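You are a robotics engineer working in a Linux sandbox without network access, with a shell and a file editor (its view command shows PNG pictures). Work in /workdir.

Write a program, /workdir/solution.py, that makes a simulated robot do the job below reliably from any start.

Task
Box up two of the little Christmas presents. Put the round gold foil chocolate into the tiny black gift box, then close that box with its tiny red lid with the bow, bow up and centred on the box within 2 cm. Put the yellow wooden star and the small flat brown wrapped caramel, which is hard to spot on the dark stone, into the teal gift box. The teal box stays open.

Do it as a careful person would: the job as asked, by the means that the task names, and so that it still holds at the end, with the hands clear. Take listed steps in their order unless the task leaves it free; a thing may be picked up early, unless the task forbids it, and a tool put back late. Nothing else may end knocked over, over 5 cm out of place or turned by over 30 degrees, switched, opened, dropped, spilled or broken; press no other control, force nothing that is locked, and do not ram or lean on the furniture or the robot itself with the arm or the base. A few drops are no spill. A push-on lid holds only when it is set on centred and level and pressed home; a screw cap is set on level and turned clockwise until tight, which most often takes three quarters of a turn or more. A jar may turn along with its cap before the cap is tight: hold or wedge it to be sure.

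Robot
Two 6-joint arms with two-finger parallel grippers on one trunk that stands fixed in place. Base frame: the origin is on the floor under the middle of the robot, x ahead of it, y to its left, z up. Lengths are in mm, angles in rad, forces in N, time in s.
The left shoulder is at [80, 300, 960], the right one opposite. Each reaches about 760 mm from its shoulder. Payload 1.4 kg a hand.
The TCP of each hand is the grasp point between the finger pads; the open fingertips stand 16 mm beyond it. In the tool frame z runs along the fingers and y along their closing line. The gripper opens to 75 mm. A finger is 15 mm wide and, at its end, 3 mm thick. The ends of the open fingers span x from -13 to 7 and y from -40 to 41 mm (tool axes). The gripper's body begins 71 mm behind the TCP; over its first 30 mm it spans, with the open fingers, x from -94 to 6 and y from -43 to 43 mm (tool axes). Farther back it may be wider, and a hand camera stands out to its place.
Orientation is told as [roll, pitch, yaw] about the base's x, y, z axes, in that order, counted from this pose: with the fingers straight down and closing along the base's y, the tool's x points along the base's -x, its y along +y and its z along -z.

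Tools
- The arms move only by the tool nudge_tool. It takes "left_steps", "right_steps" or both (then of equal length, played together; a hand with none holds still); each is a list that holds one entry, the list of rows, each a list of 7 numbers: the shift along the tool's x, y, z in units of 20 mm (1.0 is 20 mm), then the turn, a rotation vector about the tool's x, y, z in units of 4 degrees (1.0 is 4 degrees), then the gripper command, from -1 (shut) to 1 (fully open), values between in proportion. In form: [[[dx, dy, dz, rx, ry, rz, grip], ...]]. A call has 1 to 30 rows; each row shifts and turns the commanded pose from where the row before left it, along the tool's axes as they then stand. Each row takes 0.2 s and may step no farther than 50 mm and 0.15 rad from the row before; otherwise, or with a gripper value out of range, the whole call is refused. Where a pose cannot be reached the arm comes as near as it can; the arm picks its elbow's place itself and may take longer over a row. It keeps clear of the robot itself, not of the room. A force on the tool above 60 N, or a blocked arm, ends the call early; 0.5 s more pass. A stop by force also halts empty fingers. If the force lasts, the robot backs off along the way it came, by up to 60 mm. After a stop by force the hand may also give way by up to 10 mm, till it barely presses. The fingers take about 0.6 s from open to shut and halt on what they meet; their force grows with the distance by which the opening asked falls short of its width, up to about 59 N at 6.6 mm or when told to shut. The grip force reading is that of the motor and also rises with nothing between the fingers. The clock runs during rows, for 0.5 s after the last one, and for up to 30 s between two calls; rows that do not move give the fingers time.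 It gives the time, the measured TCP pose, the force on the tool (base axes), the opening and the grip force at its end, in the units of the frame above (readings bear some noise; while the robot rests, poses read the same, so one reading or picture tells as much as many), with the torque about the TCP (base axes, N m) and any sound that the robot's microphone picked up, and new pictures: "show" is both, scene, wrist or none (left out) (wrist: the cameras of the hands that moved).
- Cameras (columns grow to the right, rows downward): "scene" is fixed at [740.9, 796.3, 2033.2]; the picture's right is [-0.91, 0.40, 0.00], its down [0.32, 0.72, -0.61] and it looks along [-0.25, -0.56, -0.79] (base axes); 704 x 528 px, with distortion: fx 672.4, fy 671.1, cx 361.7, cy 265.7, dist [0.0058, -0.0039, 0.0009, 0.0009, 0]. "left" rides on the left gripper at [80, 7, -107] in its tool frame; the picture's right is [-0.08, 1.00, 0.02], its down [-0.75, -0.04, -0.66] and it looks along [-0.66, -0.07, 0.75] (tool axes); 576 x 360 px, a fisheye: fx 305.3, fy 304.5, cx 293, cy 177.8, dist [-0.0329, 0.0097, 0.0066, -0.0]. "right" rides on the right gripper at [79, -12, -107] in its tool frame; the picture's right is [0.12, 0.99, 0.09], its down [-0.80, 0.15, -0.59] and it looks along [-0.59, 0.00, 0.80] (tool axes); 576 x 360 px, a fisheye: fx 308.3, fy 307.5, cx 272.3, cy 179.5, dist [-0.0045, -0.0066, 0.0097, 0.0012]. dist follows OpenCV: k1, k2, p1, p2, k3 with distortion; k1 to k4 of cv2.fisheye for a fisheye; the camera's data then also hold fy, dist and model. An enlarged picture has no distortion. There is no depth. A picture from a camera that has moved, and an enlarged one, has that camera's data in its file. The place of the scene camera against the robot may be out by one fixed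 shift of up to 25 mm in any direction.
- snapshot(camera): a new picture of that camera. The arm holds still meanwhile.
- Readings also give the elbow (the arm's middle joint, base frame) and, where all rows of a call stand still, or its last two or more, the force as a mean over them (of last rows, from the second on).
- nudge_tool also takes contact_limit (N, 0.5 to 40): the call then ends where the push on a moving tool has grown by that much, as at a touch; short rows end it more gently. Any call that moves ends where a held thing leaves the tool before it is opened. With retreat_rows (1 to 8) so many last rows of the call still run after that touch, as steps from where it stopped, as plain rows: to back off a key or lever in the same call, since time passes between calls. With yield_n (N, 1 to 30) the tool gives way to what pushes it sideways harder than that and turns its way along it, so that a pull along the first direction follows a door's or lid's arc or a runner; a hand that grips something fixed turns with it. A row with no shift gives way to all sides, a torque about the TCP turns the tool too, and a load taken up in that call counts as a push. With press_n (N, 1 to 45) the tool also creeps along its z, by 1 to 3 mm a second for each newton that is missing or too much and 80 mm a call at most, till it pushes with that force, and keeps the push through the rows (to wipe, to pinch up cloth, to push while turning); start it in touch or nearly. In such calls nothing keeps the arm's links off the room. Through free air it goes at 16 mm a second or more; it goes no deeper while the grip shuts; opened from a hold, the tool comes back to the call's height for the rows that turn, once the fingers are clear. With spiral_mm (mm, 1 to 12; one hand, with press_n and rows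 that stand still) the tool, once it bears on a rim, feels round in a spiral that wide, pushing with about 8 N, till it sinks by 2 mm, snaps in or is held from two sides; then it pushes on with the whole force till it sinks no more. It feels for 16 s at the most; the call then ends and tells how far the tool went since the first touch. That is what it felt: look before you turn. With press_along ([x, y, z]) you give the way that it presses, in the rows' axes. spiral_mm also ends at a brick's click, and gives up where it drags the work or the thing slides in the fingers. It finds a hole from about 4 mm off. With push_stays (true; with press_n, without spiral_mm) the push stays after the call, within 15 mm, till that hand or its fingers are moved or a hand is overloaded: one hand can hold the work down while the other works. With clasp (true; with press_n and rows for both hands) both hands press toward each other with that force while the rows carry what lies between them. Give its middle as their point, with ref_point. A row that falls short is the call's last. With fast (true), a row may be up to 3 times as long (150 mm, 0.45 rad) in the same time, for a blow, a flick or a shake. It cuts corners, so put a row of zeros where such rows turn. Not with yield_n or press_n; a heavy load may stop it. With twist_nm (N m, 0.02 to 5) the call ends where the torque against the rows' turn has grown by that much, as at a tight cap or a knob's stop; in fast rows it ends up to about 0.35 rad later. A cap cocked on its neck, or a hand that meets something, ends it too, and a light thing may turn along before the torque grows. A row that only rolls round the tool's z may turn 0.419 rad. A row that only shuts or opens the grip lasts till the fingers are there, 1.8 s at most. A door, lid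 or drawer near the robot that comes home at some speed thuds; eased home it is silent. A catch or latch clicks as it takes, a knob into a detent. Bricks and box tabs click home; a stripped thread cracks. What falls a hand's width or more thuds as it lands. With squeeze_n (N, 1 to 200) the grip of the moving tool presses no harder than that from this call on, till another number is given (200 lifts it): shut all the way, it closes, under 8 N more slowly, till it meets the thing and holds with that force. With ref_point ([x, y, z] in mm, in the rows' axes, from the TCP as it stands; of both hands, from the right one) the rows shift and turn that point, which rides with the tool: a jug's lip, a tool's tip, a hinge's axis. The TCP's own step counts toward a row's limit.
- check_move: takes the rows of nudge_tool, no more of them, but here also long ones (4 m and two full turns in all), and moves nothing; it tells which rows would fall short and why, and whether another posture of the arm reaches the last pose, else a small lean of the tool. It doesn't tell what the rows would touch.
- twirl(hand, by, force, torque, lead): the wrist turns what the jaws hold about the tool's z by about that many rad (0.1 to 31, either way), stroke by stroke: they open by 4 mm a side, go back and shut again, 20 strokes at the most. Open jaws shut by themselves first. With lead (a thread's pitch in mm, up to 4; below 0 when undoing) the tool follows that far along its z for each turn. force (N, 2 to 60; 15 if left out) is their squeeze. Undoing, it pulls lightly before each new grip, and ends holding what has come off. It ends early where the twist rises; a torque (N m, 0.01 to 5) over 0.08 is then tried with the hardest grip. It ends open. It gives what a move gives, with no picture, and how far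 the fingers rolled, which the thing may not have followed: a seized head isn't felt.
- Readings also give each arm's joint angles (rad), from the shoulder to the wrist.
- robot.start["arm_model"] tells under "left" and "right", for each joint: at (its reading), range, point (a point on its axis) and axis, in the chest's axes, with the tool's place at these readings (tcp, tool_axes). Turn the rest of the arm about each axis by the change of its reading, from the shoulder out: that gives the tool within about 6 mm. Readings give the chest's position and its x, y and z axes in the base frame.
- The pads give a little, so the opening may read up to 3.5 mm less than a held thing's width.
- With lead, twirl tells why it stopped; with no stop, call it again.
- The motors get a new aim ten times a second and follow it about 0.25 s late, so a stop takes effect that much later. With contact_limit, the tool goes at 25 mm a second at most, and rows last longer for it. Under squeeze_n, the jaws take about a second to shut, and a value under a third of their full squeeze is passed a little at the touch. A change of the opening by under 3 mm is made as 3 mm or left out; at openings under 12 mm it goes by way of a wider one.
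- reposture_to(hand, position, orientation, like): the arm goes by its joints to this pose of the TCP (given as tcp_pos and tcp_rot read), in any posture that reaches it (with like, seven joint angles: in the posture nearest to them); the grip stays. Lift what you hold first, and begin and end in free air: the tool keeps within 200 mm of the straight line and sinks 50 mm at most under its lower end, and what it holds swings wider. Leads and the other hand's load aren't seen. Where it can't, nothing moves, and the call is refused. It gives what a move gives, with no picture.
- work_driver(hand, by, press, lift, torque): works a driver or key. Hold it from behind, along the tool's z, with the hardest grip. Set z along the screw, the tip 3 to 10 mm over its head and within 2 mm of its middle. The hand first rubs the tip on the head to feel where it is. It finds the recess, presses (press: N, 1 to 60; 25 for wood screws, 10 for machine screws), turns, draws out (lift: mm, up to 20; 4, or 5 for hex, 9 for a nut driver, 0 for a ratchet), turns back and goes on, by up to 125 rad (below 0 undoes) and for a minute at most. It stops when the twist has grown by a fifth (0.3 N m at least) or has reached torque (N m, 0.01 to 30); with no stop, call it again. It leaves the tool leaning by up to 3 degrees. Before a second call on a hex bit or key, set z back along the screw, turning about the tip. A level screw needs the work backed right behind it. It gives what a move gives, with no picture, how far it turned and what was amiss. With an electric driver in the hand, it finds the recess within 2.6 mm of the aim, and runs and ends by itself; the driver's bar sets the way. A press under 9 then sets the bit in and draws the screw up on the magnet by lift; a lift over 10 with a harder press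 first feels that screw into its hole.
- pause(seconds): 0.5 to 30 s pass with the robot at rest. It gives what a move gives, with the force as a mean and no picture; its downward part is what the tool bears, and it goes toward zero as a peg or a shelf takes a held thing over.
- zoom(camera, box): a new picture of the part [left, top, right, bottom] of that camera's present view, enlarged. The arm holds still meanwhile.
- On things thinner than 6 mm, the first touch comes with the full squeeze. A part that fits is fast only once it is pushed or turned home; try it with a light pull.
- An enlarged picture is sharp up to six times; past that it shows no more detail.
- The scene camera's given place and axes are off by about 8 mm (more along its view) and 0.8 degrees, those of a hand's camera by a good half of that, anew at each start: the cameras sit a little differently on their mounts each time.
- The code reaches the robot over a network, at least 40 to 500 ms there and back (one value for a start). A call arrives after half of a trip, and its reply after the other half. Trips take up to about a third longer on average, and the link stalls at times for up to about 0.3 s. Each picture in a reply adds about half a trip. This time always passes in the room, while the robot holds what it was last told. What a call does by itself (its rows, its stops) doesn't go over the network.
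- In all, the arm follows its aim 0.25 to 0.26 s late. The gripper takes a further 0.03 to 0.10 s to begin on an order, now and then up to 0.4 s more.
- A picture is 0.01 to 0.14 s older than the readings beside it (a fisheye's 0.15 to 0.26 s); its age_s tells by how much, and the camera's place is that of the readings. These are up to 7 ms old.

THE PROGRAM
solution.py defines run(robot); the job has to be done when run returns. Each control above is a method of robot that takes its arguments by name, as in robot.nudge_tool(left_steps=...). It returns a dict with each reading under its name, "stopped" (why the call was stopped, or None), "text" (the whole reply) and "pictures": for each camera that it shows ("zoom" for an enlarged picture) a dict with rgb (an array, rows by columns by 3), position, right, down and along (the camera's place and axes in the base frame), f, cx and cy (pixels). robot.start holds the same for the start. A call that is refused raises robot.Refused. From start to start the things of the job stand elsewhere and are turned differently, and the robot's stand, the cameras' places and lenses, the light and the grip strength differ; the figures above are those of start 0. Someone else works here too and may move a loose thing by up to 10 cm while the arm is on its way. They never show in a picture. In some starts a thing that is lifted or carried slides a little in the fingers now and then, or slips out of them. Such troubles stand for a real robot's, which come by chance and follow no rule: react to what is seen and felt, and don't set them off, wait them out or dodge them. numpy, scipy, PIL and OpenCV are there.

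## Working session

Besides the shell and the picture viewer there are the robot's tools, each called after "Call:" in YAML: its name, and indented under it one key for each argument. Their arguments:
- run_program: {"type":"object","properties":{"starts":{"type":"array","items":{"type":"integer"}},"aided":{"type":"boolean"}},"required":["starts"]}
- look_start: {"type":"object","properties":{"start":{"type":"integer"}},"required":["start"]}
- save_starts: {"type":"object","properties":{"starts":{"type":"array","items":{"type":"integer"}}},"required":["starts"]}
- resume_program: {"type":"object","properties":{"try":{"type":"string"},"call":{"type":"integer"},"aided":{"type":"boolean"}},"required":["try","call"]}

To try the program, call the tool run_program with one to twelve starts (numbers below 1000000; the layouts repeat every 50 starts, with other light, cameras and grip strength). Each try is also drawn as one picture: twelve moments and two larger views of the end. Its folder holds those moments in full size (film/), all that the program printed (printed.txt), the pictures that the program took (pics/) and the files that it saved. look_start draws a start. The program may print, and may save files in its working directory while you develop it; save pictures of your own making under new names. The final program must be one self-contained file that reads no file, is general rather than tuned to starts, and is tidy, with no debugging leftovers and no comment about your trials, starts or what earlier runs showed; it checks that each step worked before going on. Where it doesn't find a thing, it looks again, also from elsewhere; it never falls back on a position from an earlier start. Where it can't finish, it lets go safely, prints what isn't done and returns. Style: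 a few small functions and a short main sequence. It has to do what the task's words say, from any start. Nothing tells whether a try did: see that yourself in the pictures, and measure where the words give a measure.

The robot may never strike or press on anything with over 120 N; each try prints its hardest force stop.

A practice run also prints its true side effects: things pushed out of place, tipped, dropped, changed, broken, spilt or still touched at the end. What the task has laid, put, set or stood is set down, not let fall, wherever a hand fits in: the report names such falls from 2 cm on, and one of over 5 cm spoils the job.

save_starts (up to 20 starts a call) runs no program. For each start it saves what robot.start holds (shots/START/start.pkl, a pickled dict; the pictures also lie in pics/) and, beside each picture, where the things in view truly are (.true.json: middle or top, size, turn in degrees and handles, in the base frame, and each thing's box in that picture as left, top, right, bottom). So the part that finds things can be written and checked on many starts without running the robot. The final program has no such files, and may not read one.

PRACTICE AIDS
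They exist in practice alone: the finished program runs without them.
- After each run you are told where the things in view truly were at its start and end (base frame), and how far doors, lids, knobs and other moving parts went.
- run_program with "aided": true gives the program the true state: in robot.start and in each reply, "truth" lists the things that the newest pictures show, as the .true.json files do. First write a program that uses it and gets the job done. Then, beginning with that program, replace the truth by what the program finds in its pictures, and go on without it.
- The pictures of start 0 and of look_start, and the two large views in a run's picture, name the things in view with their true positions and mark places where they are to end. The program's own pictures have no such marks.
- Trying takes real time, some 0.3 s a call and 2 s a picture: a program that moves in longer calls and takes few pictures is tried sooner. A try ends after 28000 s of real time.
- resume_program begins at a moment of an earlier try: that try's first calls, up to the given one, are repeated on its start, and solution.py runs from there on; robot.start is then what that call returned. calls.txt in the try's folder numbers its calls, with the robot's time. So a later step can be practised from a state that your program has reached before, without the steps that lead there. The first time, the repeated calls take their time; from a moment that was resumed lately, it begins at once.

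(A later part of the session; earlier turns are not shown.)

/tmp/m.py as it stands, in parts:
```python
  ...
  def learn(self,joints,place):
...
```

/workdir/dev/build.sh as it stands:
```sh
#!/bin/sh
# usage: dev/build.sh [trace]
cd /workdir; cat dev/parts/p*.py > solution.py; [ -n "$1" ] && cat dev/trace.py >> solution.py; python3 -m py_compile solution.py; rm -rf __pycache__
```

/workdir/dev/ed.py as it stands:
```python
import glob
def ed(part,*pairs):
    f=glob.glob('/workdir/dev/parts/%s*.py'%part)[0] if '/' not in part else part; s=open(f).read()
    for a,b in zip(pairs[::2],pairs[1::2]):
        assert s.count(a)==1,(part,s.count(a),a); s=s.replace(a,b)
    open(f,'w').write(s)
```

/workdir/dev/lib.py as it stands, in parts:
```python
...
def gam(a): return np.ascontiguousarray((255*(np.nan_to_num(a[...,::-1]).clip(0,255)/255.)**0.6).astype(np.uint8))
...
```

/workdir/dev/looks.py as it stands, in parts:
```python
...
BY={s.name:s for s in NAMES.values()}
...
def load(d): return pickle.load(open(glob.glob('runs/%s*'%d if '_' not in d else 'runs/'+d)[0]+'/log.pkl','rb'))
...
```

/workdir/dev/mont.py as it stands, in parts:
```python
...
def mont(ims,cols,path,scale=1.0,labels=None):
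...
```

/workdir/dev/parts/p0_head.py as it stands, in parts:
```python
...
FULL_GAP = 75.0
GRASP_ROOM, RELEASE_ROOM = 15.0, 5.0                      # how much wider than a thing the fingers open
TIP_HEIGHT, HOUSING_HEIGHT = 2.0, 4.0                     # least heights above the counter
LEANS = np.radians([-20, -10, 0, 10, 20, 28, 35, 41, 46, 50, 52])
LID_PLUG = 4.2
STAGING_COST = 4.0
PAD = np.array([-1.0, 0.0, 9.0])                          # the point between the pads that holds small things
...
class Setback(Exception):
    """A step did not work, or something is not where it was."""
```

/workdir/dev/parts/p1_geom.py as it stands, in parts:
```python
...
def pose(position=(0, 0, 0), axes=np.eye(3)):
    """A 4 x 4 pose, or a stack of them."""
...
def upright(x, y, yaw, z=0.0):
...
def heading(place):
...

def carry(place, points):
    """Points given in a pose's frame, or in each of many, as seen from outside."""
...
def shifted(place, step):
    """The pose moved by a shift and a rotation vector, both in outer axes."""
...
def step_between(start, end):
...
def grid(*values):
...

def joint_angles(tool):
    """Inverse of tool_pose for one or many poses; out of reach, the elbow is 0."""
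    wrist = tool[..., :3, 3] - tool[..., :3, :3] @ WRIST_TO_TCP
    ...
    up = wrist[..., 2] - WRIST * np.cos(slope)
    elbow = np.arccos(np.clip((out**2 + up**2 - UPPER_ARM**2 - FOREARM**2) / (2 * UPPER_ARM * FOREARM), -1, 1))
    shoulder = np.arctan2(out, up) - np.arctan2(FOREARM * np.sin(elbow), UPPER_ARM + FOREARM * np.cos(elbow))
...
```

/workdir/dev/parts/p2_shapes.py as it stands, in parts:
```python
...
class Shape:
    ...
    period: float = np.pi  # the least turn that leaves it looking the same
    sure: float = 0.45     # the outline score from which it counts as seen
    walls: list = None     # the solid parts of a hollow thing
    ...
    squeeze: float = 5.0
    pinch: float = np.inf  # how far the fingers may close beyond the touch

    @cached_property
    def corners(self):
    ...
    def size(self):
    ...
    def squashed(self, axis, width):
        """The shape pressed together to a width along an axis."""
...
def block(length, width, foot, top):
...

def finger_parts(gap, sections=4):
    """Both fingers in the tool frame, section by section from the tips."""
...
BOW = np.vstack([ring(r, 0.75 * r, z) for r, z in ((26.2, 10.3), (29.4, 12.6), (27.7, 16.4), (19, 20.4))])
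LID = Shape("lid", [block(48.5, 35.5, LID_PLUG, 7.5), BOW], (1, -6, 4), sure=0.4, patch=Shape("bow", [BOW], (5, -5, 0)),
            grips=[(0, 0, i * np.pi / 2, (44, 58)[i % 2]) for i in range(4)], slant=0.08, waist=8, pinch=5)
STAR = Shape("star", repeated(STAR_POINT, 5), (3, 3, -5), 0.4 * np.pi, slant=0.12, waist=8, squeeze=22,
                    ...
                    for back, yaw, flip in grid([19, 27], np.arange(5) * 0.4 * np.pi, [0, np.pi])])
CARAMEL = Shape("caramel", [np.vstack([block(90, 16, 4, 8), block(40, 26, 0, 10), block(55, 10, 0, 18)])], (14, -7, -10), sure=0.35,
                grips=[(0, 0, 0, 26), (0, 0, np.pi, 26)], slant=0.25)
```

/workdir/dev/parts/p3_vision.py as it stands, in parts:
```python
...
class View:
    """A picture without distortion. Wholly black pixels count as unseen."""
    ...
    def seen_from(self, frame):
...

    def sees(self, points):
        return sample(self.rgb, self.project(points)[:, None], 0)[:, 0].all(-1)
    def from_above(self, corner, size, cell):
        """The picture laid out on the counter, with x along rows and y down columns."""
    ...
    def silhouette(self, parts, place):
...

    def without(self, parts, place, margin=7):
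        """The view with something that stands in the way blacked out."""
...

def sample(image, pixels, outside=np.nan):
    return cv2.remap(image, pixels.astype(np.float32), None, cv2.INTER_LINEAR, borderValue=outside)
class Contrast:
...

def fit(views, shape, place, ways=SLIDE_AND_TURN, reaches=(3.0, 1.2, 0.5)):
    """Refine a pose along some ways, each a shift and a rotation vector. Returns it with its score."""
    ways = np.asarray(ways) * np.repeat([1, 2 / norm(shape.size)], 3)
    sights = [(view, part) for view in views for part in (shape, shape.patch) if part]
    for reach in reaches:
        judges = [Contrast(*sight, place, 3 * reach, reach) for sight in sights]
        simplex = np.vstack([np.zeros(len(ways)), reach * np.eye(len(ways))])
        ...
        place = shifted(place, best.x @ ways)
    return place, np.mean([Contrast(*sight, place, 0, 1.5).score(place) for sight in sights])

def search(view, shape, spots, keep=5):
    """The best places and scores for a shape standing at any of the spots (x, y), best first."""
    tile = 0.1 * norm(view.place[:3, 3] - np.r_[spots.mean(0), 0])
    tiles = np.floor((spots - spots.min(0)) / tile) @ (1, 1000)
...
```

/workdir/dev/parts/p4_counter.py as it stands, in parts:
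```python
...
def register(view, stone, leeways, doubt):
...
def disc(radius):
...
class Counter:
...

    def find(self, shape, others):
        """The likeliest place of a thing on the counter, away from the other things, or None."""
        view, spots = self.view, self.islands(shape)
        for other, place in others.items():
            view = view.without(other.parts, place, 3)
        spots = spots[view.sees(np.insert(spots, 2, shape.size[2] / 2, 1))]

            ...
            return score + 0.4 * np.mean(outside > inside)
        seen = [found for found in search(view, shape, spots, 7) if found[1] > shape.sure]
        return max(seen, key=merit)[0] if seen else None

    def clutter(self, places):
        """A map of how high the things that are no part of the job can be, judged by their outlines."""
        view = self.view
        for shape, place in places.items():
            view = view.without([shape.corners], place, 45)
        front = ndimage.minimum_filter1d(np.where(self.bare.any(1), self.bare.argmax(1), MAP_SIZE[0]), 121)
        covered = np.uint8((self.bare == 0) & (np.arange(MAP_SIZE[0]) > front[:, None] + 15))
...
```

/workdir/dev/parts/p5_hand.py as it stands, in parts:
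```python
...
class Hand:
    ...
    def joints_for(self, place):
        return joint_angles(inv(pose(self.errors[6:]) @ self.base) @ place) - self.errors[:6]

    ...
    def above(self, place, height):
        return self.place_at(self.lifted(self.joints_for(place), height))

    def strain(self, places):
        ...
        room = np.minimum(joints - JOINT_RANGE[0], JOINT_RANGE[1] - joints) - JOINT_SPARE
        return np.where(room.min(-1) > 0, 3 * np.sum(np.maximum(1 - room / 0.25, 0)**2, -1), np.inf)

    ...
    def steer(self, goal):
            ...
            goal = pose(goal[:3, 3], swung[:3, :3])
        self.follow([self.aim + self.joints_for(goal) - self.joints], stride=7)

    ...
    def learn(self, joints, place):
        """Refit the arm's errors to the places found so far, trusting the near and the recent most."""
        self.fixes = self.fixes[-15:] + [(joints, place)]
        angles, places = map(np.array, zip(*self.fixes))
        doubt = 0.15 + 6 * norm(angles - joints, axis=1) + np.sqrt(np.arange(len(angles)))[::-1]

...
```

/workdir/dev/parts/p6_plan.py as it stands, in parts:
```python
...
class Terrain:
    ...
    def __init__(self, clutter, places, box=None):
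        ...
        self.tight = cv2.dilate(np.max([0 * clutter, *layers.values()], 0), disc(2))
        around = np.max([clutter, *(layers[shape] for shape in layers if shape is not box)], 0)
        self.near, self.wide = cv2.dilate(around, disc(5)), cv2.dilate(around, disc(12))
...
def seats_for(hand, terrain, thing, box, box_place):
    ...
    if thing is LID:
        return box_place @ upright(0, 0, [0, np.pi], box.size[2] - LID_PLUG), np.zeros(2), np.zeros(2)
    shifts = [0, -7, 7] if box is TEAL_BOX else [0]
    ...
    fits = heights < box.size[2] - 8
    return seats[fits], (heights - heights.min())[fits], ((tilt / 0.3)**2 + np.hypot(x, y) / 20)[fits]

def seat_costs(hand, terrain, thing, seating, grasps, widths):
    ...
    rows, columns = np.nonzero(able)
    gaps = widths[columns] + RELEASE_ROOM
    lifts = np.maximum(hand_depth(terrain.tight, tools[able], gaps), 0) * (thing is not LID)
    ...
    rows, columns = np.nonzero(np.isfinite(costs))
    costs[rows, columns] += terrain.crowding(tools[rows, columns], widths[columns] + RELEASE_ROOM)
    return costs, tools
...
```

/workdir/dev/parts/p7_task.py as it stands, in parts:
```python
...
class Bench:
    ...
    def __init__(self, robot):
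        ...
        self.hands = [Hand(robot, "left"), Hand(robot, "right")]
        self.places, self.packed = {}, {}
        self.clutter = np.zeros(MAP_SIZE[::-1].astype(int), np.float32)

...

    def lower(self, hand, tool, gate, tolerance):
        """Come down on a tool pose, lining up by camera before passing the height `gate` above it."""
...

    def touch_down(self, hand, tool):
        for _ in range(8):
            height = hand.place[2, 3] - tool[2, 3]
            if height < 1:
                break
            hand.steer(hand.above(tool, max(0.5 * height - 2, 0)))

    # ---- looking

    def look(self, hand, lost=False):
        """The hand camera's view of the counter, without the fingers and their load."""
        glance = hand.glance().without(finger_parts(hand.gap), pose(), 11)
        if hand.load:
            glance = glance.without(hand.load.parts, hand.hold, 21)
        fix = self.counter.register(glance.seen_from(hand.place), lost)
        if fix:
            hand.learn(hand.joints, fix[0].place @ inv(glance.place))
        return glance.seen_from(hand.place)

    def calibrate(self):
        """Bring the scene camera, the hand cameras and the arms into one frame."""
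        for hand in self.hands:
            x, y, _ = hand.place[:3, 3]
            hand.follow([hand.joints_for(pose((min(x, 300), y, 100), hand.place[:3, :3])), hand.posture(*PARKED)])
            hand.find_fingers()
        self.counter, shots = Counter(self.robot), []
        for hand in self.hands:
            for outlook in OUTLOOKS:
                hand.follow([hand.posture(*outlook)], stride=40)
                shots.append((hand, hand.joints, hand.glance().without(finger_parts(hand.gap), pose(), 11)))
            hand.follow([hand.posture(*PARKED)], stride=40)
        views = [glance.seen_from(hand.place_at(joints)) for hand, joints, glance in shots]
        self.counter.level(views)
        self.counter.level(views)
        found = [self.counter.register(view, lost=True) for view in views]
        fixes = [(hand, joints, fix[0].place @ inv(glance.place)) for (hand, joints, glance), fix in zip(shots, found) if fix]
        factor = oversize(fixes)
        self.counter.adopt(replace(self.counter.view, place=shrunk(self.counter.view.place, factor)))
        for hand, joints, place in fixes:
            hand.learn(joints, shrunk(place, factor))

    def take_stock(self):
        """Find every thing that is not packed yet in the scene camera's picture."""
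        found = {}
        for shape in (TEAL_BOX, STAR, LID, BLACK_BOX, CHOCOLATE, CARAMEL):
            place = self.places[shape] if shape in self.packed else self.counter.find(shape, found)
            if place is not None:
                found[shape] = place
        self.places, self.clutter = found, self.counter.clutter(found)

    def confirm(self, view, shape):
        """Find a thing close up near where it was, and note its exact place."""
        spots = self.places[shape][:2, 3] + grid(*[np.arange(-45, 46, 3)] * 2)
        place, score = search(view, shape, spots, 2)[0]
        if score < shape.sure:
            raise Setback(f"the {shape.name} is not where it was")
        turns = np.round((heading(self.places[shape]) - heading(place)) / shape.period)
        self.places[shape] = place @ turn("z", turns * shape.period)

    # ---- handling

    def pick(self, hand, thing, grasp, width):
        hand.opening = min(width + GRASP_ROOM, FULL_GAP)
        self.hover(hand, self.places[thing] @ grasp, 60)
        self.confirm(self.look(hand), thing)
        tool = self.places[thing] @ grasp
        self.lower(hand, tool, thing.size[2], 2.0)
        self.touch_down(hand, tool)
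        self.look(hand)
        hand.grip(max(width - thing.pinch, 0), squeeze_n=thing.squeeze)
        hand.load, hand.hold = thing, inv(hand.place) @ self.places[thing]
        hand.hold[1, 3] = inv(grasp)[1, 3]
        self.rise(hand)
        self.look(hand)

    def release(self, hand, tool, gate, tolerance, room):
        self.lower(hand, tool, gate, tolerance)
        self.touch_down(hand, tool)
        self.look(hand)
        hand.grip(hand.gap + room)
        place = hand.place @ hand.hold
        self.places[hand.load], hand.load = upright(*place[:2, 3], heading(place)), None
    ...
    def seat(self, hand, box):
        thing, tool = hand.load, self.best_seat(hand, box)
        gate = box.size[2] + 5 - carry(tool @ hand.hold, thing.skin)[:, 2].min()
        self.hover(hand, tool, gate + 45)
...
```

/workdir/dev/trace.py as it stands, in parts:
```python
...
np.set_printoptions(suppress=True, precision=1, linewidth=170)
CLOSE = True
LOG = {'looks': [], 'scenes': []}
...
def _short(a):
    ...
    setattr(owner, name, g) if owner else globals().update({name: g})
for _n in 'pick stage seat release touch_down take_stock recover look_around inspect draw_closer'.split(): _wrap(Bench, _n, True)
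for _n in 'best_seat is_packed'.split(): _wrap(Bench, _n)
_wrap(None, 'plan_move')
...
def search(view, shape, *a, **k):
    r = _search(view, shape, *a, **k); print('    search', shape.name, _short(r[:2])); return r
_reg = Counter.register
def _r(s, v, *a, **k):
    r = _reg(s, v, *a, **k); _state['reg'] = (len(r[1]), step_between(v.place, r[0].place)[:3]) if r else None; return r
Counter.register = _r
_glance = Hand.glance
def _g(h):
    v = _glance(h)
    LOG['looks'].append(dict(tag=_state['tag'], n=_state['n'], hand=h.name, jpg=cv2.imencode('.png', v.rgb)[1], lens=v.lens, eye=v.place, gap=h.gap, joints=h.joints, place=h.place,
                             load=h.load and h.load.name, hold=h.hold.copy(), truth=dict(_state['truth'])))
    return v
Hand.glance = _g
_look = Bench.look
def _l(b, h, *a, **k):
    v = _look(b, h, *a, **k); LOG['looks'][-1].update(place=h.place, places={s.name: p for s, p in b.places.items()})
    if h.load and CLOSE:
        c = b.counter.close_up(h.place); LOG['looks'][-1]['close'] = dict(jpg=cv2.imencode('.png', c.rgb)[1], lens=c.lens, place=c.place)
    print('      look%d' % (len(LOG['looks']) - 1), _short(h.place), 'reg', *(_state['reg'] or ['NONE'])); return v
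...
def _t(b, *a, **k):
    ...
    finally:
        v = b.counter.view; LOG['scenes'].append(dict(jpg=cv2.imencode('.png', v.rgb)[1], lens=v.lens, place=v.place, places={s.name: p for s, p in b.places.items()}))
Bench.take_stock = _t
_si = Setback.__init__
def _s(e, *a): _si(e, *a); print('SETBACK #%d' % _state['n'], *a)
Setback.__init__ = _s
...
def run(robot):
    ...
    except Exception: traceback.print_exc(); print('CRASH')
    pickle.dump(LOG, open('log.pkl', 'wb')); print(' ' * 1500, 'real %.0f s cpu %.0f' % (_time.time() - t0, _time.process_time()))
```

```bash
cd /workdir && cp -r dev/parts dev/parts_v1 && cat > /tmp/e.py <<'E'
import sys; sys.path.insert(0,'dev')
from ed import ed
ed('p1','''def joint_angles(tool):
    """Inverse of tool_pose for one or many poses; out of reach, the elbow is 0."""''','''def joint_angles(tool, least_elbow=0.0):
    """Inverse of tool_pose for one or many poses; out of reach, the arm points toward them."""''',
'(2 * UPPER_ARM * FOREARM), -1, 1))','(2 * UPPER_ARM * FOREARM), -1, np.cos(least_elbow)))')
ed('p2','''    sure: float''','''    glossy: bool = False   # shows its tint only when seen from above
    sure: float''','(14, -7, -10), sure=0.35,','(14, -7, -10), glossy=True, sure=0.35,',
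'''    pinch: float = np.inf  # how far the fingers may close beyond the touch
''','''    pinch: float = np.inf  # how far the fingers may close beyond the touch
    slack: float = 5.0     # how far they open to let go in a box
''','pinch=5)','pinch=5, slack=20)','block(48.5, 35.5, LID_PLUG, 7.5)','block(48.5, 35.5, 4.2, 7.5)',
'''slant=0.25)
''','''slant=0.25)
BOX_OF = {CHOCOLATE: BLACK_BOX, LID: BLACK_BOX, STAR: TEAL_BOX, CARAMEL: TEAL_BOX}
''')
ed('p0','LID_PLUG = 4.2\n','LID_OFF, LID_ASKEW = 9.0, 0.3                             # how far a lid may be off its box\nMOVES = 7                                                 # for each thing, at the most\n','GRASP_ROOM, RELEASE_ROOM = 15.0, 5.0                      #','GRASP_ROOM = 15.0                                         #')
ed('p3','''    def sees(self, points):''','''    def at_height(self, place, z):
        """The place at another height that lies on the same line of sight."""
        ray = self.place[:3, 3] - place[:3, 3]
        return pose(ray * (z - place[2, 3]) / ray[2]) @ place

    def sees(self, points):''','''def sample(''','''def colours(view, part, place):
    """Log red and blue against green for each square millimetre of a part; NaN around it."""
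    view = view.around(carry(place, part).mean(0), norm(np.ptp(part, axis=0)) / 2 + 3, 1.0)
    tone = np.log(cv2.GaussianBlur(view.rgb, (3, 3), 0) + 5)
    return np.where(view.silhouette([part], place)[..., None], tone[..., ::2] - tone[..., 1:2], np.nan)


def area_of(colour, view, part, place):
    """How many square millimetres of a part show a colour."""
    alike = norm(colours(view, part, place) - colour, axis=2) < 0.2 + 0.25 * norm(colour)
    return cv2.morphologyEx(np.uint8(alike), cv2.MORPH_OPEN, np.ones((3, 3))).sum()


def sample(''','''def fit(views''','''def showing(views, shape, place):
    """How clearly the views show a shape at a place."""
    return np.mean([Contrast(view, part, place, 0, 1.5).score(place) for view in views for part in (shape, shape.patch) if part])


def fit(views''','''    sights = [(view, part) for view in views for part in (shape, shape.patch) if part]
''','','[Contrast(*sight, place, 3 * reach, reach) for sight in sights]','[Contrast(view, part, place, 3 * reach, reach) for view in views for part in (shape, shape.patch) if part]',
'np.mean([Contrast(*sight, place, 0, 1.5).score(place) for sight in sights])','showing(views, shape, place)',
'''    tile = 0.1 *''','''    if not len(spots):
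        return []
    tile = 0.1 *''')
ed('p4','''    def find(self, shape, others):
        """The likeliest place of a thing on the counter, away from the other things, or None."""
        view, spots = self.view, self.islands(shape)
        for other, place in others.items():
            view = view.without(other.parts, place, 3)
''','''    def find(self, shape, others, last):
        """The likeliest place of a thing on the counter, away from the other things, or None."""
        view, spots = self.view.without(placed(others), margin=3), self.islands(shape)
''','''        seen = [found for found in search(view, shape, spots, 7) if found[1] > shape.sure]
''','''        again = [] if last is None else [fit([view], shape, view.at_height(last, 0))]
        seen = [found for found in search(view, shape, spots, 7) + again if found[1] > shape.sure]
''','''        view = self.view
        for shape, place in places.items():
            view = view.without([shape.corners], place, 45)
''','''        view = self.view.without([carry(place, shape.corners) for shape, place in places.items()], margin=45)
''')
ed('p3','def without(self, parts, place, margin=7):','def without(self, parts, place=pose(), margin=9):')
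ed('p2','''def finger_parts(''','''def placed(places, *but):
    """The parts of all the shapes at their places, but for some."""
    return [carry(place, part) for shape, place in places.items() if shape not in but for part in shape.parts]


def finger_parts(''')
ed('p5','''@ self.base) @ place) - self.errors[:6]''','''@ self.base) @ place, JOINT_RANGE[0, 2] + self.errors[2]) - self.errors[:6]''',
'''        return self.place_at(self.lifted(self.joints_for(place), height))
''','''        joints = self.joints_for(place)
        return self.place_at(self.lifted(joints, height)) @ inv(self.place_at(joints)) @ place
''','[self.aim + self.joints_for(goal) - self.joints]','[self.joints_for(shifted(self.place_at(self.aim), step_between(self.place, goal)))]',
'3 * np.sum(np.maximum(1 - room / 0.25, 0)**2, -1)','np.maximum(1 - room / 0.3, 0)**2 @ (3, 3, 6, 3, 3, 3)',
'''trusting the near and the recent most."""
        self.fixes = self.fixes[-15:] + [(joints, place)]''','''trusting the newest most."""
        self.fixes = [fix for fix in self.fixes if norm(fix[0] - joints) > 0.12] + [(joints, place)]''',
'0.15 + 6 * norm(angles - joints, axis=1) + np.sqrt(np.arange(len(angles)))[::-1]','np.r_[2 + norm(angles[:-1] - joints, axis=1), 0.15]')
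ed('p6','box.size[2] - LID_PLUG','box.size[2]','''    gaps = widths[columns] + RELEASE_ROOM''','''    gaps = widths[columns] + thing.slack''','widths[columns] + RELEASE_ROOM)','widths[columns] + thing.slack)',
'''        around = np.max''','''        self.loose = cv2.dilate(self.tight, disc(4))
        around = np.max''','''    return seats[fits], (heights - heights.min())[fits], ((tilt / 0.3)**2 + np.hypot(x, y) / 20)[fits]''',
'''    costs = (tilt / 0.3)**2 + np.hypot(x, y) / 20 + 2 * (depth(terrain.loose, seats, thing.skin) > 20)
    return seats[fits], (heights - heights.min())[fits], costs[fits]''')
s=open('dev/parts/p7_task.py').read()
a=s.index('    def lower(self'); b=s.index('    def calibrate('); c=s.index('    def take_stock(')
head=s[:a].replace('''        self.places, self.packed = {}, {}
''','''        self.places, self.colours, self.decoys = {}, {}, {}
        self.packed = set()
''')
s=head+'''    def touch_down(self, hand, tool):
        """Ease down on a tool pose, but not far into what stops the hand before."""
        allowed = hand.place[2, 3] - tool[2, 3] + 16
        for _ in range(8):
            height = hand.place[2, 3] - tool[2, 3]
            drop = min(height, 0.5 * height + 2, allowed)
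            if drop < 1:
                break
            hand.steer(hand.above(tool, height - drop))
            allowed -= drop

    def approach(self, hand, goal, gate, tolerance, target=None):
        """Line up by camera `gate` mm over the tool pose that goal() gives, then come down on it."""
        for above in (18, 10, 6, 3, 1, 0, 0, 0):
            hand.steer(hand.above(goal(), gate + above))
            view = self.look(hand, target)
            miss = norm(step_between(hand.place, hand.above(goal(), gate + above))[:2])
            if above <= 10 and miss < tolerance:
                break
        if target:
            self.confirm(hand, view, target)
        if miss > 3 * tolerance:
            raise Setback(f"the {hand.name} hand does not line up")
        self.touch_down(hand, goal())

    # ---- looking

    def look(self, hand, target=None):
        """Take a picture with a hand's camera. It tells the places of the hand, its load and a target."""
        glance = hand.glance().without(finger_parts(hand.gap))
        if hand.load:
            self.inspect(hand, glance)
            glance = glance.without(hand.load.parts, hand.hold, 21)
        stone = glance.seen_from(hand.place).without(placed(self.places, hand.load), margin=21)
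        fix = self.counter.register(stone)
        if fix:
            hand.learn(hand.joints, fix[0].place @ inv(glance.place))
        view = glance.seen_from(hand.place)
        if target and not target.glossy:
            overhead = self.counter.view.without(placed(self.places, target, *self.packed), margin=3)
            self.places[target] = fit([overhead, view], target, self.places[target])[0]
        return view

    def inspect(self, hand, glance):
        """See that the load is still between the fingers, and follow it if it has slid down."""
        thing = hand.load
        shape = thing.squashed(hand.hold[1, :3], hand.gap) if thing is LID else thing
        hold, score = fit([glance], shape, hand.hold, [np.r_[hand.place[2, :3] * (1, 0, 1), 0, 0, 0]])
        if not thing.glossy and score > max(0.5, showing([glance], shape, hand.hold) + 0.2):
            hand.hold = hold
        if hand.gap < 8 or thing is LID and area_of(self.colours[LID], glance, BOW, hand.hold) < 60:
            hand.load = None
            raise Setback(f"the {thing.name} has left the fingers")

    def confirm(self, hand, view, shape):
        """See that nobody has moved a thing since the last survey."""
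        place, blocking = self.places[shape], finger_parts(hand.gap) + HOUSING
        if hand.load:
            blocking += placed({hand.load: hand.hold})
        before, now = (showing([overhead.without(blocking, hand.place, 15)], shape, place)
                       for overhead in (self.counter.view, self.counter.close_up(place)))
        if not (now > 0.6 * before if before > 0.15 else shape.glossy or showing([view], shape, place) > 0.2):
            raise Setback(f"the {shape.name} is not where it was")

'''+s[b:c].replace('finger_parts(hand.gap), pose(), 11','finger_parts(hand.gap)')+'''    def take_stock(self):
        """Find every thing in a new picture of the scene camera: on the counter or in its box."""
        self.counter.photograph()
        last, self.places = self.places, {}
        for shape in (TEAL_BOX, STAR, LID, BLACK_BOX, CHOCOLATE, CARAMEL):
            place = self.counter.find(shape, self.places | self.decoys, last.get(shape))
            if self.is_inside(shape, place, last.get(shape)):
                self.packed.add(shape)
                box = self.places[BOX_OF[shape]]
                near = shape in last and apart(last[shape], box) < 20
                place = last[shape] if near else box
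            else:
                self.packed.discard(shape)
            if place is not None:
                self.places[shape] = place
            if shape is BLACK_BOX:
                self.judge_lid()

    def is_inside(self, thing, place, last):
        """Whether a thing that has been handled is in its box; `place` is the best match on the counter."""
        box = BOX_OF.get(thing)
        if thing is LID or thing not in self.colours or box not in self.places:
            return False
        if thing in self.packed and (place is None or box is BLACK_BOX and LID in self.packed):
            return True
        stayed = thing not in self.packed and place is not None and last is not None and apart(place, last) < 20
        mouth = block(*box.size[:2] - 5, box.size[2], box.size[2])
        return not stayed and area_of(self.colours[thing], self.counter.view, mouth, self.places[box]) > 0.05 * np.prod(thing.size[:2])

    def judge_lid(self):
        """Note whether the lid lies on the black box, and whether it is centred and in line with it."""
        if LID in self.places and BLACK_BOX in self.places:
            lid, box = self.counter.view.at_height(self.places[LID], BLACK_BOX.size[2]), self.places[BLACK_BOX]
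            if apart(lid, box) < 2 * LID_OFF:
                self.places[LID] = lid
            if apart(lid, box) < LID_OFF and abs(np.sin(heading(lid) - heading(box))) < LID_ASKEW:
                self.packed.add(LID)

    def survey(self):
        for hand in self.hands:
            self.park(hand)
        self.take_stock()
        self.clutter = self.counter.clutter(self.places)

    def look_around(self, shape):
        """Seek a thing with the hands' cameras, wherever the scene camera does not see bare stone."""
        spots = grid(range(340, 830, 3), range(-640, 640, 3), [0])
        spots = spots[(on_map(self.counter.bare, spots) == 0) & (on_map(self.terrain().tight, spots) == 0)]
        for hand in self.hands:
            for outlook in OUTLOOKS:
                self.travel(hand, hand.posture(*outlook))
                view = self.look(hand).without(placed(self.places | self.decoys))
                for place, score in search(view, shape, spots[view.sees(spots), :2], 3):
                    if score > shape.sure + 0.1:
                        self.places[shape] = place
                        return
            self.park(hand)
        raise Setback(f"the {shape.name} is nowhere to be seen")

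    # ---- handling

    def pick(self, hand, thing, grasp, width):
        hand.opening = min(width + GRASP_ROOM, FULL_GAP)
        self.hover(hand, self.places[thing] @ grasp, 60)
        self.confirm(hand, self.look(hand), thing)
        self.approach(hand, lambda: self.places[thing] @ grasp, thing.size[2], 2.0, thing)
        self.look(hand)
        place = self.places[thing]
        if (hand.place - place @ grasp)[2, 3] > 9:
            raise Setback(f"the fingers do not get down beside the {thing.name}")
        hand.grip(max(width - thing.pinch, 0), squeeze_n=thing.squeeze)
        if abs(hand.gap - width) > 9:
            self.decoys[replace(thing)] = place
            raise Setback(f"the fingers do not feel the {thing.name}")
        self.colours.setdefault(thing, np.nanmedian(colours(self.counter.view, thing.corners * (0.5, 0.5, 1), place), (0, 1)))
        hand.load, hand.hold = thing, inv(hand.place) @ place
        hand.hold[1, 3] = inv(grasp)[1, 3]
        self.rise(hand)
        self.look(hand)

    def release(self, hand, room, height):
        """Open the fingers, note where the load lies, and rise clear of it."""
        thing, place = hand.load, hand.place @ hand.hold
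        self.places[thing], hand.load = upright(*place[:2, 3], heading(place), place[2, 3] * (thing is LID)), None
        hand.grip(hand.gap + room)
        self.rise(hand, height)

    def stage(self, hand, place):
        """Set the load down on the counter."""
        self.hover(hand, place @ inv(hand.hold), 40)
        self.look(hand)
        self.approach(hand, lambda: place @ inv(hand.hold), 5, 6.0)
        self.release(hand, max(GRASP_ROOM, hand.load.slack), 45)

    def best_seat(self, hand, box):
        """Where to let go of the load, in the frame of its box."""
        terrain = self.terrain(hand.load, box)
        seating = seats_for(hand, terrain, hand.load, box, self.places[box])
        costs, tools = seat_costs(hand, terrain, hand.load, seating, inv(hand.hold)[None], np.array([hand.gap]))
        if not np.isfinite(costs).any():
            raise Setback(f"the {box.name} is out of reach")
        return inv(self.places[box]) @ tools[costs.argmin(), 0] @ hand.hold

    def seat(self, hand, box):
        """Set the load down in or on its box."""
        thing, seat = hand.load, self.best_seat(hand, box)

        def goal():
            return self.places[box] @ seat @ inv(hand.hold)

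        def gate():
            return max(box.size[2] + 5 - carry(seat, thing.skin)[:, 2].min(), 4)
        self.hover(hand, goal(), gate() + 35)
        self.confirm(hand, self.look(hand), box)
        seat = self.best_seat(hand, box)
        self.approach(hand, goal, gate(), 1.5 if box is BLACK_BOX else 2.5, box)
        self.packed.add(thing)
        self.release(hand, thing.slack, gate() + 35)

    def move(self, thing):
        """Bring a thing to its box, or to a place from where a hand can take it there."""
        box = BOX_OF[thing]
        for shape in (thing, box):
            if shape not in self.places:
                self.look_around(shape)
        hand, grasp, width, stage = plan_move(self.hands, self.counter, self.terrain, thing, box, self.places)
        self.park(next(other for other in self.hands if other is not hand))
        self.pick(hand, thing, grasp, width)
        if stage is None:
            self.seat(hand, box)
        else:
            self.stage(hand, stage)

    def set_aside(self, hand):
        """Put the load back where it came from, or on another place that is still free."""
        thing, origin = hand.load, self.places[hand.load]
        self.counter.photograph()
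        box = self.counter.find(BOX_OF[thing], {}, None)
        if box is not None:
            self.places[BOX_OF[thing]] = box
        terrain = self.terrain(thing)
        places = np.concatenate([[origin], staging_places(self.counter, terrain, thing)])
        costs = reach_costs(hand, terrain, places, inv(hand.hold)[None], np.array([hand.gap]))[:, 0]
        costs[0] = np.inf if depth(terrain.tight, origin, thing.skin) > 1 else -1
        self.stage(hand, places[costs.argmin()])

    def recover(self):
        """Let go safely after a setback."""
        for hand in self.hands:
            for _ in range(2):
                if hand.load:
                    self.attempt(self.set_aside, hand)
            hand.load = None
            self.attempt(hand.grip, hand.gap + GRASP_ROOM)

    def attempt(self, step, *arguments):
        """Run a step and tell whether it went through."""
        try:
            step(*arguments)
        except (Setback, self.robot.Refused) as setback:
            print("Setback:", setback)
            return False
        return True

    def pack(self, thing):
        """Move a thing until it is seen to be where it belongs."""
        for _ in range(MOVES):
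            if thing in self.packed:
                return
            if not self.attempt(self.move, thing):
                self.recover()
            self.attempt(self.survey)


def run(robot):
    bench = Bench(robot)
    if bench.attempt(bench.calibrate) and bench.attempt(bench.survey):
        bench.pack(CHOCOLATE)
        if CHOCOLATE in bench.packed:
            bench.pack(LID)
        bench.pack(STAR)
        bench.pack(CARAMEL)
    for thing, box in BOX_OF.items():
        if thing not in bench.packed:
            print(f"Not done: the {thing.name} is not {'on' if thing is LID else 'in'} the {box.name}.")
'''
open('dev/parts/p7_task.py','w').write(s)
ed('p1','''def carry(''','''def apart(one, other):
    return norm(one[:2, 3] - other[:2, 3])


def carry(''')
ed('p7','norm(step_between(hand.place, hand.above(goal(), gate + above))[:2])','apart(hand.place, hand.above(goal(), gate + above))')
ed('dev/trace.py','CLOSE = True','CLOSE = False',"'pick stage seat release touch_down take_stock recover look_around inspect draw_closer'","'pick stage seat release touch_down take_stock recover look_around set_aside'",
"'best_seat is_packed'","'best_seat'","print('    search', shape.name, _short(r[:2])); return r","""print('    search', shape.name, _short(r[:2])); return r
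_area = area_of
def area_of(c, *a):
    r = _area(c, *a); print('      area', c, r); return r
_cf = Bench.confirm; _show = showing
def showing(*a):
    r = _show(*a); _state['shown'] = _state.get('shown', [])[-3:] + [r]; return r
def _c(b, h, v, s):
    w = _show([v], s, b.places[s]); _state['shown'] = []
    try: _cf(b, h, v, s)
    finally: print('    confirm', s.name, _short(_state['shown']), 'wrist %.2f' % w)
Bench.confirm = _c
_in = Bench.inspect
def _i(b, h, g):
    old = h.hold; _in(b, h, g)
    if h.hold is not old: print('    SLID', h.load.name, h.hold[:3, 3] - old[:3, 3])
Bench.inspect = _i""",
"places={s.name: p for s, p in b.places.items()}))\nBench.take","places={s.name: p for s, p in b.places.items()}, colours={s.name: c for s, c in b.colours.items()}))\n        print('  stock', *[s.name + '*' * (s in b.packed) + _short(p) for s, p in b.places.items()])\nBench.take",
"cv2.imencode('.png', v.rgb)[1], lens=v.lens, place=v.place, places","cv2.imencode('.png', v.rgb)[1], lens=v.lens, place=v.place, n=_state['n'], places",
"print(' ' * 1500, 'real","print(' ' * 2600, _state.get('backs', ''), 'real","print('SETBACK #%d' % _state['n'], *a)","print('SETBACK #%d' % _state['n'], *a); _state['backs'] = _state.get('backs', '') + '#%d %s; ' % (_state['n'], a[0][:60])")
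E
python3 /tmp/e.py; dev/build.sh t; python3 -m pyflakes solution.py 2>/dev/null | head; df -h /workdir | tail -1; du -sh runs
```

```text
/dev/vda        252G  2.9G   79G   4% /
1.3G	runs
```

Call:
run_program:
  starts: [11,2]
  aided: true

```text
start 11: the program ran to its end; ended at 575 s after 350 calls; force stops 0; side effects: none; picture: runs/021_start11/film.png
truly, at the start (base frame, mm): foil chocolate middle [604.0, 6.0, 924.0], turned -18.0 degrees; small gift box middle [499.0, -344.0, 928.0], turned 40.0 degrees; lid with a bow middle [668.0, -138.0, 925.0], turned -103.0 degrees; wooden star middle [521.0, 373.0, 923.0], turned -172.0 degrees; gift box middle [588.0, 244.0, 946.0], turned 57.0 degrees; wrapped caramel middle [478.0, 51.0, 924.0], turned 162.0 degrees; front packing tape middle [711.0, -298.0, 1000.0], turned -91.0 degrees
truly, at the end (base frame, mm): foil chocolate middle [500.0, -346.0, 928.0], turned -145.0 degrees; small gift box middle [500.0, -344.0, 928.0], turned 41.0 degrees; lid with a bow middle [500.0, -345.0, 949.0], turned -139.0 degrees; wooden star middle [521.0, 373.0, 923.0], turned -172.0 degrees; gift box middle [588.0, 244.0, 946.0], turned 57.0 degrees; wrapped caramel middle [478.0, 51.0, 924.0], turned 162.0 degrees; box lid middle [548.0, -677.0, 936.0], turned -119.0 degrees
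truly, parts that move: top kitchen chest drawer slides from 0 (shut) to 585 (open) mm: 0 at the start, 0 to 0 on the way, 0 at the end; second kitchen chest drawer slides from 0 (shut) to 585 (open) mm: 0 at the start, 0 to 0 on the way, 0 at the end
                                                                                                                                                                                                                                                                                                                                                                                                                                                                                                                                                                                                                                                                                                                                                                                                                                                                                                                                                                                                                                                                                                                                                                                                                                                                                                                                                                                                                                                                                                                                                                                                                                                                                                                                                                                                                                                                                                                                                                                                                                                 #129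 the star is not where it was; #144 the star is not where it was; #159 the star is not where it was; #174 the star is not where it was; #189 the star is not where it was; #204 the star is not where it was; #219 the star is not where it was; #235 the caramel is not where it was; #252 the caramel is not where it was; #269 the caramel is not where it was; #286 the caramel is not where it was; #303 the caramel is not where it was; #320 the caramel is not where it was; #337 the caramel is not where it was;  real 651 s cpu 139

start 2: the program ran to its end; ended at 154 s after 136 calls; force stops 0; side effects: none; picture: runs/021_start2/film.png
truly, at the start (base frame, mm): foil chocolate middle [488.0, -154.0, 925.0], turned 132.0 degrees; small gift box middle [495.0, -269.0, 930.0], turned 74.0 degrees; lid with a bow middle [582.0, -159.0, 926.0], turned -53.0 degrees; wooden star middle [677.0, 332.0, 924.0], turned -57.0 degrees; gift box middle [556.0, 210.0, 947.0], turned -34.0 degrees; wrapped caramel middle [587.0, -28.0, 926.0], turned 101.0 degrees; front packing tape middle [709.0, -320.0, 1001.0], turned -93.0 degrees; mug middle [798.0, 255.0, 965.0], turned -140.0 degrees; box lid middle [580.0, -636.0, 937.0], turned -88.0 degrees; teaspoon middle [823.0, 127.0, 920.0], turned -147.0 degrees
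truly, at the end (base frame, mm): foil chocolate middle [501.0, -271.0, 929.0], turned 99.0 degrees; small gift box middle [499.0, -271.0, 930.0], turned 76.0 degrees; lid with a bow middle [499.0, -271.0, 951.0], turned -104.0 degrees; wooden star middle [677.0, 332.0, 924.0], turned -57.0 degrees; gift box middle [556.0, 210.0, 947.0], turned -34.0 degrees; wrapped caramel middle [587.0, -28.0, 926.0], turned 101.0 degrees; mug middle [798.0, 255.0, 965.0], turned -140.0 degrees; box lid middle [580.0, -636.0, 937.0], turned -88.0 degrees; teaspoon middle [823.0, 127.0, 920.0], turned -147.0 degrees; plastic cup middle [825.0, 500.0, 810.0], turned -116.0 degrees
truly, parts that move: top kitchen chest drawer slides from 0 (shut) to 585 (open) mm: 0 at the start, 0 to 0 on the way, 0 at the end; second kitchen chest drawer slides from 0 (shut) to 585 (open) mm: 0 at the start, 0 to 0 on the way, 0 at the end
                                                                                                                                                                                                                                                                                                                                                                                                                                                                                                                                                                                                                                                                                                                                                                                                                                                                                                                                                                                                                                                                                                                                                                                                                                                                                                                                                                                                                                                                                                                                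                                                                                                                                                                                                                                                                                                                                                                                                                                                                                                                                                                                                                                                                                                                                                                                                                                                                                                                                                                                                                                                  real 185 s cpu 27
```

```bash
cd /workdir && grep -v '^      look\|^    search\|^  *$' runs/021_start11/printed.txt | cut -c1-260 | sed -n '1,42p'; echo; grep -v '^      look\|^    search' runs/021_start2/printed.txt | cut -c1-200 | tail -22
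```

```text
mount left [1.2 0.2 9.1]
mount right [-5.8  3.6  5.2]
#28 take_stock .
  stock teal box[587.6 237.6 0.0 y56 t0] star[521.0 373.5 0.0 y62 t0] lid[668.5 -151.6 0.0 y76 t0] black box[495.1 -360.7 0.0 y40 t0] chocolate[603.8 -4.8 0.0 y9 t0] caramel[473.5 43.0 0.0 y54 t0]
    plan_move (left right) . . chocolate black box . -> (right [-6.9 -1.9 17.8 y-165 t46] 23.00 None)
#37 pick . right chocolate [-6.9 -1.9 17.8 y-165 t46] 23.00
    confirm chocolate (0.80 0.70) wrist 0.72
    confirm chocolate (0.57 0.55) wrist 0.45
#48 touch_down . right [600.7 -11.5 17.8 y-117 t46]
    grip 0.0 -> gap 22.4 force 5.6 [603.7 -19.1 20.8 y-116 t48]
#58 seat . right black box
    best_seat . right black box -> [-0.0 -0.0 15.2 y-105 t0]
    confirm black box (0.82 0.71) wrist 0.81
    best_seat . right black box -> [-0.0 -0.0 15.3 y-105 t0]
    confirm black box (0.57 0.49) wrist 0.86
#69 touch_down . right [487.0 -351.1 36.0 y130 t48]
#73 release . right 5.00 51.72
    grip 27.0 -> gap 27.3 force 0.1 [486.7 -351.4 36.4 y130 t48]
#76 take_stock .
  stock teal box[587.7 237.6 0.0 y57 t0] star[521.1 373.6 0.0 y62 t0] lid[668.6 -151.6 0.0 y76 t0] black box[495.7 -361.2 0.0 y40 t0] chocolate*[495.1 -360.7 0.0 y-65 t0] caramel[473.4 42.9 0.0 y54 t0]
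    plan_move (left right) . . lid black box . -> (right [-0.4 7.7 23.5 y84 t52] 58.00 None)
#85 pick . right lid [-0.4 7.7 23.5 y84 t52] 58.00
    confirm lid (0.69 0.71) wrist 0.79
    confirm lid (0.19 0.24) wrist 0.68
#94 touch_down . right [661.0 -150.0 23.5 y160 t52]
    grip 53.0 -> gap 52.5 force 1.1 [661.8 -148.6 22.4 y160 t52]
      area [1.4 0.3] 227
#103 seat . right black box
    best_seat . right black box -> [-0.0 -0.0 27.0 y0 t0]
      area [1.4 0.3] 203
    confirm black box (0.82 0.74) wrist 0.86
    best_seat . right black box -> [-0.0 -0.0 27.0 y0 t0]
      area [1.4 0.3] 201
      area [1.4 0.3] 193
    confirm black box (0.66 0.53) wrist 0.86
#111 touch_down . right [490.8 -355.6 49.3 y124 t52]
#114 release . right 20.00 39.00
    grip 72.5 -> gap 72.4 force 0.2 [490.3 -356.2 49.0 y123 t52]
#117 take_stock .
  stock teal box[587.7 237.5 0.0 y57 t0] star[520.9 373.5 0.0 y62 t0] lid*[495.7 -361.0 27.0 y46 t0] black box[495.9 -361.2 0.0 y40 t0] chocolate*[495.1 -360.7 0.0 y-65 t0] caramel[473.8 42.4 0.0 y55 t0]
    plan_move (left right) . . star teal box . -> (left [-23.0 0.0 19.3 y180 t20] 44.00 None)
#126 pick . left star [-23.0 0.0 19.3 y180 t20] 44.00

           ~~~~~~~~~~~~^^^^^^^^^^^^^^^^^^
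  File "solution.py", line 1075, in attempt
    step(*arguments)
    ~~~~^^^^^^^^^^^^
  File "solution.py", line 1041, in move
    self.look_around(shape)
    ~~~~~~~~~~~~~~~~^^^^^^^
  File "solution.py", line 1122, in g
    r = f(*a, **k)
  File "solution.py", line 969, in look_around
    for place, score in search(view, shape, spots[view.sees(spots), :2], 3):
                                                  ~~~~~~~~~^^^^^^^
  File "solution.py", line 264, in sees
    return sample(self.rgb, self.project(points)[:, None], 0)[:, 0].all(-1)
           ~~~~~~^^^^^^^^^^^^^^^^^^^^^^^^^^^^^^^^^^^^^^^^^^^^
  File "solution.py", line 314, in sample
    return cv2.remap(image, pixels.astype(np.float32), None, cv2.INTER_LINEAR, borderValue=outside)
           ~~~~~~~~~^^^^^^^^^^^^^^^^^^^^^^^^^^^^^^^^^^^^^^^^^^^^^^^^^^^^^^^^^^^^^^^^^^^^^^^^^^^^^^^
cv2.error: OpenCV(4.12.0) /io/opencv/modules/imgproc/src/imgwarp.cpp:1713: error: (-215:Assertion failed) dst.cols < SHRT_MAX && dst.rows < SHRT_MAX && src.cols < SHRT_MAX && src.rows < SHRT_MAX in fu

CRASH
                                                                                                                                                                                                        
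```

```bash
cd /workdir && grep -A4 '#126 pick\|#232 pick' runs/021_start11/printed.txt | cut -c1-150; grep 'mount\|stock\|search star\|search cara' runs/021_start2/printed.txt | head -6| cut -c1-250; grep -h mount runs/019*/printed.txt | tr '\n' ' '; cat > dev/scene.py <<'E'
import sys; sys.path.insert(0,'dev')
from cmp import *
def scene(L,k):
    S=L['scenes'][k]; return View(cv2.imdecode(S['jpg'],1),S['lens'],S['place']),{BY[n]:p for n,p in S['places'].items()}
def counter(v):
    C=Counter.__new__(Counter); C.adopt(v); return C
if __name__=='__main__':
  ims=[]
  for a in sys.argv[1:]:
    r,k=a.split(':'); v,P=scene(load(r),int(k)); C=counter(v); im=gam(v.from_above(MAP_CORNER,MAP_SIZE,1)); cl=C.clutter(P)
    im[cv2.morphologyEx(C.bare,cv2.MORPH_GRADIENT,disc(1))>0]=(0,255,0)
    for h,c in ((10,(255,0,0)),(50,(0,255,255)),(120,(0,0,255))): im[cv2.morphologyEx(np.uint8(cl>h),cv2.MORPH_GRADIENT,disc(1))>0]=c
    for s,p in P.items(): cv2.circle(im,(p[:2,3]-MAP_CORNER).astype(int),6,(255,0,255),-1)
    ims.append(cv2.resize(np.rot90(im,-1),None,fx=.6,fy=.6,interpolation=cv2.INTER_AREA))
  mont(ims,2,'view/a.png')
E
python3 dev/scene.py 021_start11:2 021_start2:0; cp view/a.png view/b.png;  python3 dev/looks.py 021_start11 70 300 0 1 21
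```

```text
#126 pick . left star [-23.0 0.0 19.3 y180 t20] 44.00
      look26 [519.5 359.6 81.5 y-115 t25] reg NONE
SETBACK #129 the star is not where it was
    confirm star (0.00 0.00 0.02) wrist 0.02
Setback: the star is not where it was
mount left [4.9 3.6 4.4]
mount right [-0.3  1.3  4. ]
#28 take_stock .
    search star (([657.6 335.2 0.0 y32 t0] 0.84) ([657.6 335.2 0.0 y32 t0] 0.84))
    search caramel (([569.4 -17.6 0.0 y176 t0] 0.64) ([621.6 448.1 0.0 y164 t0] 0.42))
  stock teal box[540.7 216.7 0.0 y56 t0] star[657.6 335.2 0.0 y32 t0] lid[565.9 -148.7 0.0 y127 t0] black box[478.8 -256.9 0.0 y74 t0] chocolate[472.3 -142.9 0.0 y8 t0] caramel[569.4 -17.6 0.0 y176 t0]
mount left [ 5.1 -0.6  4.3] mount right [ 5.7 -4.1  3.8] mount left [1.2 0.2 9.1] mount right [-5.7  3.8  5. ] mount left [ 8.   5.8 -9. ] mount right [1.8 3.8 0.6] mount left [ 9.5  0.2 -3.2] mount right [ 2.7 -2.6  3.9] 
```

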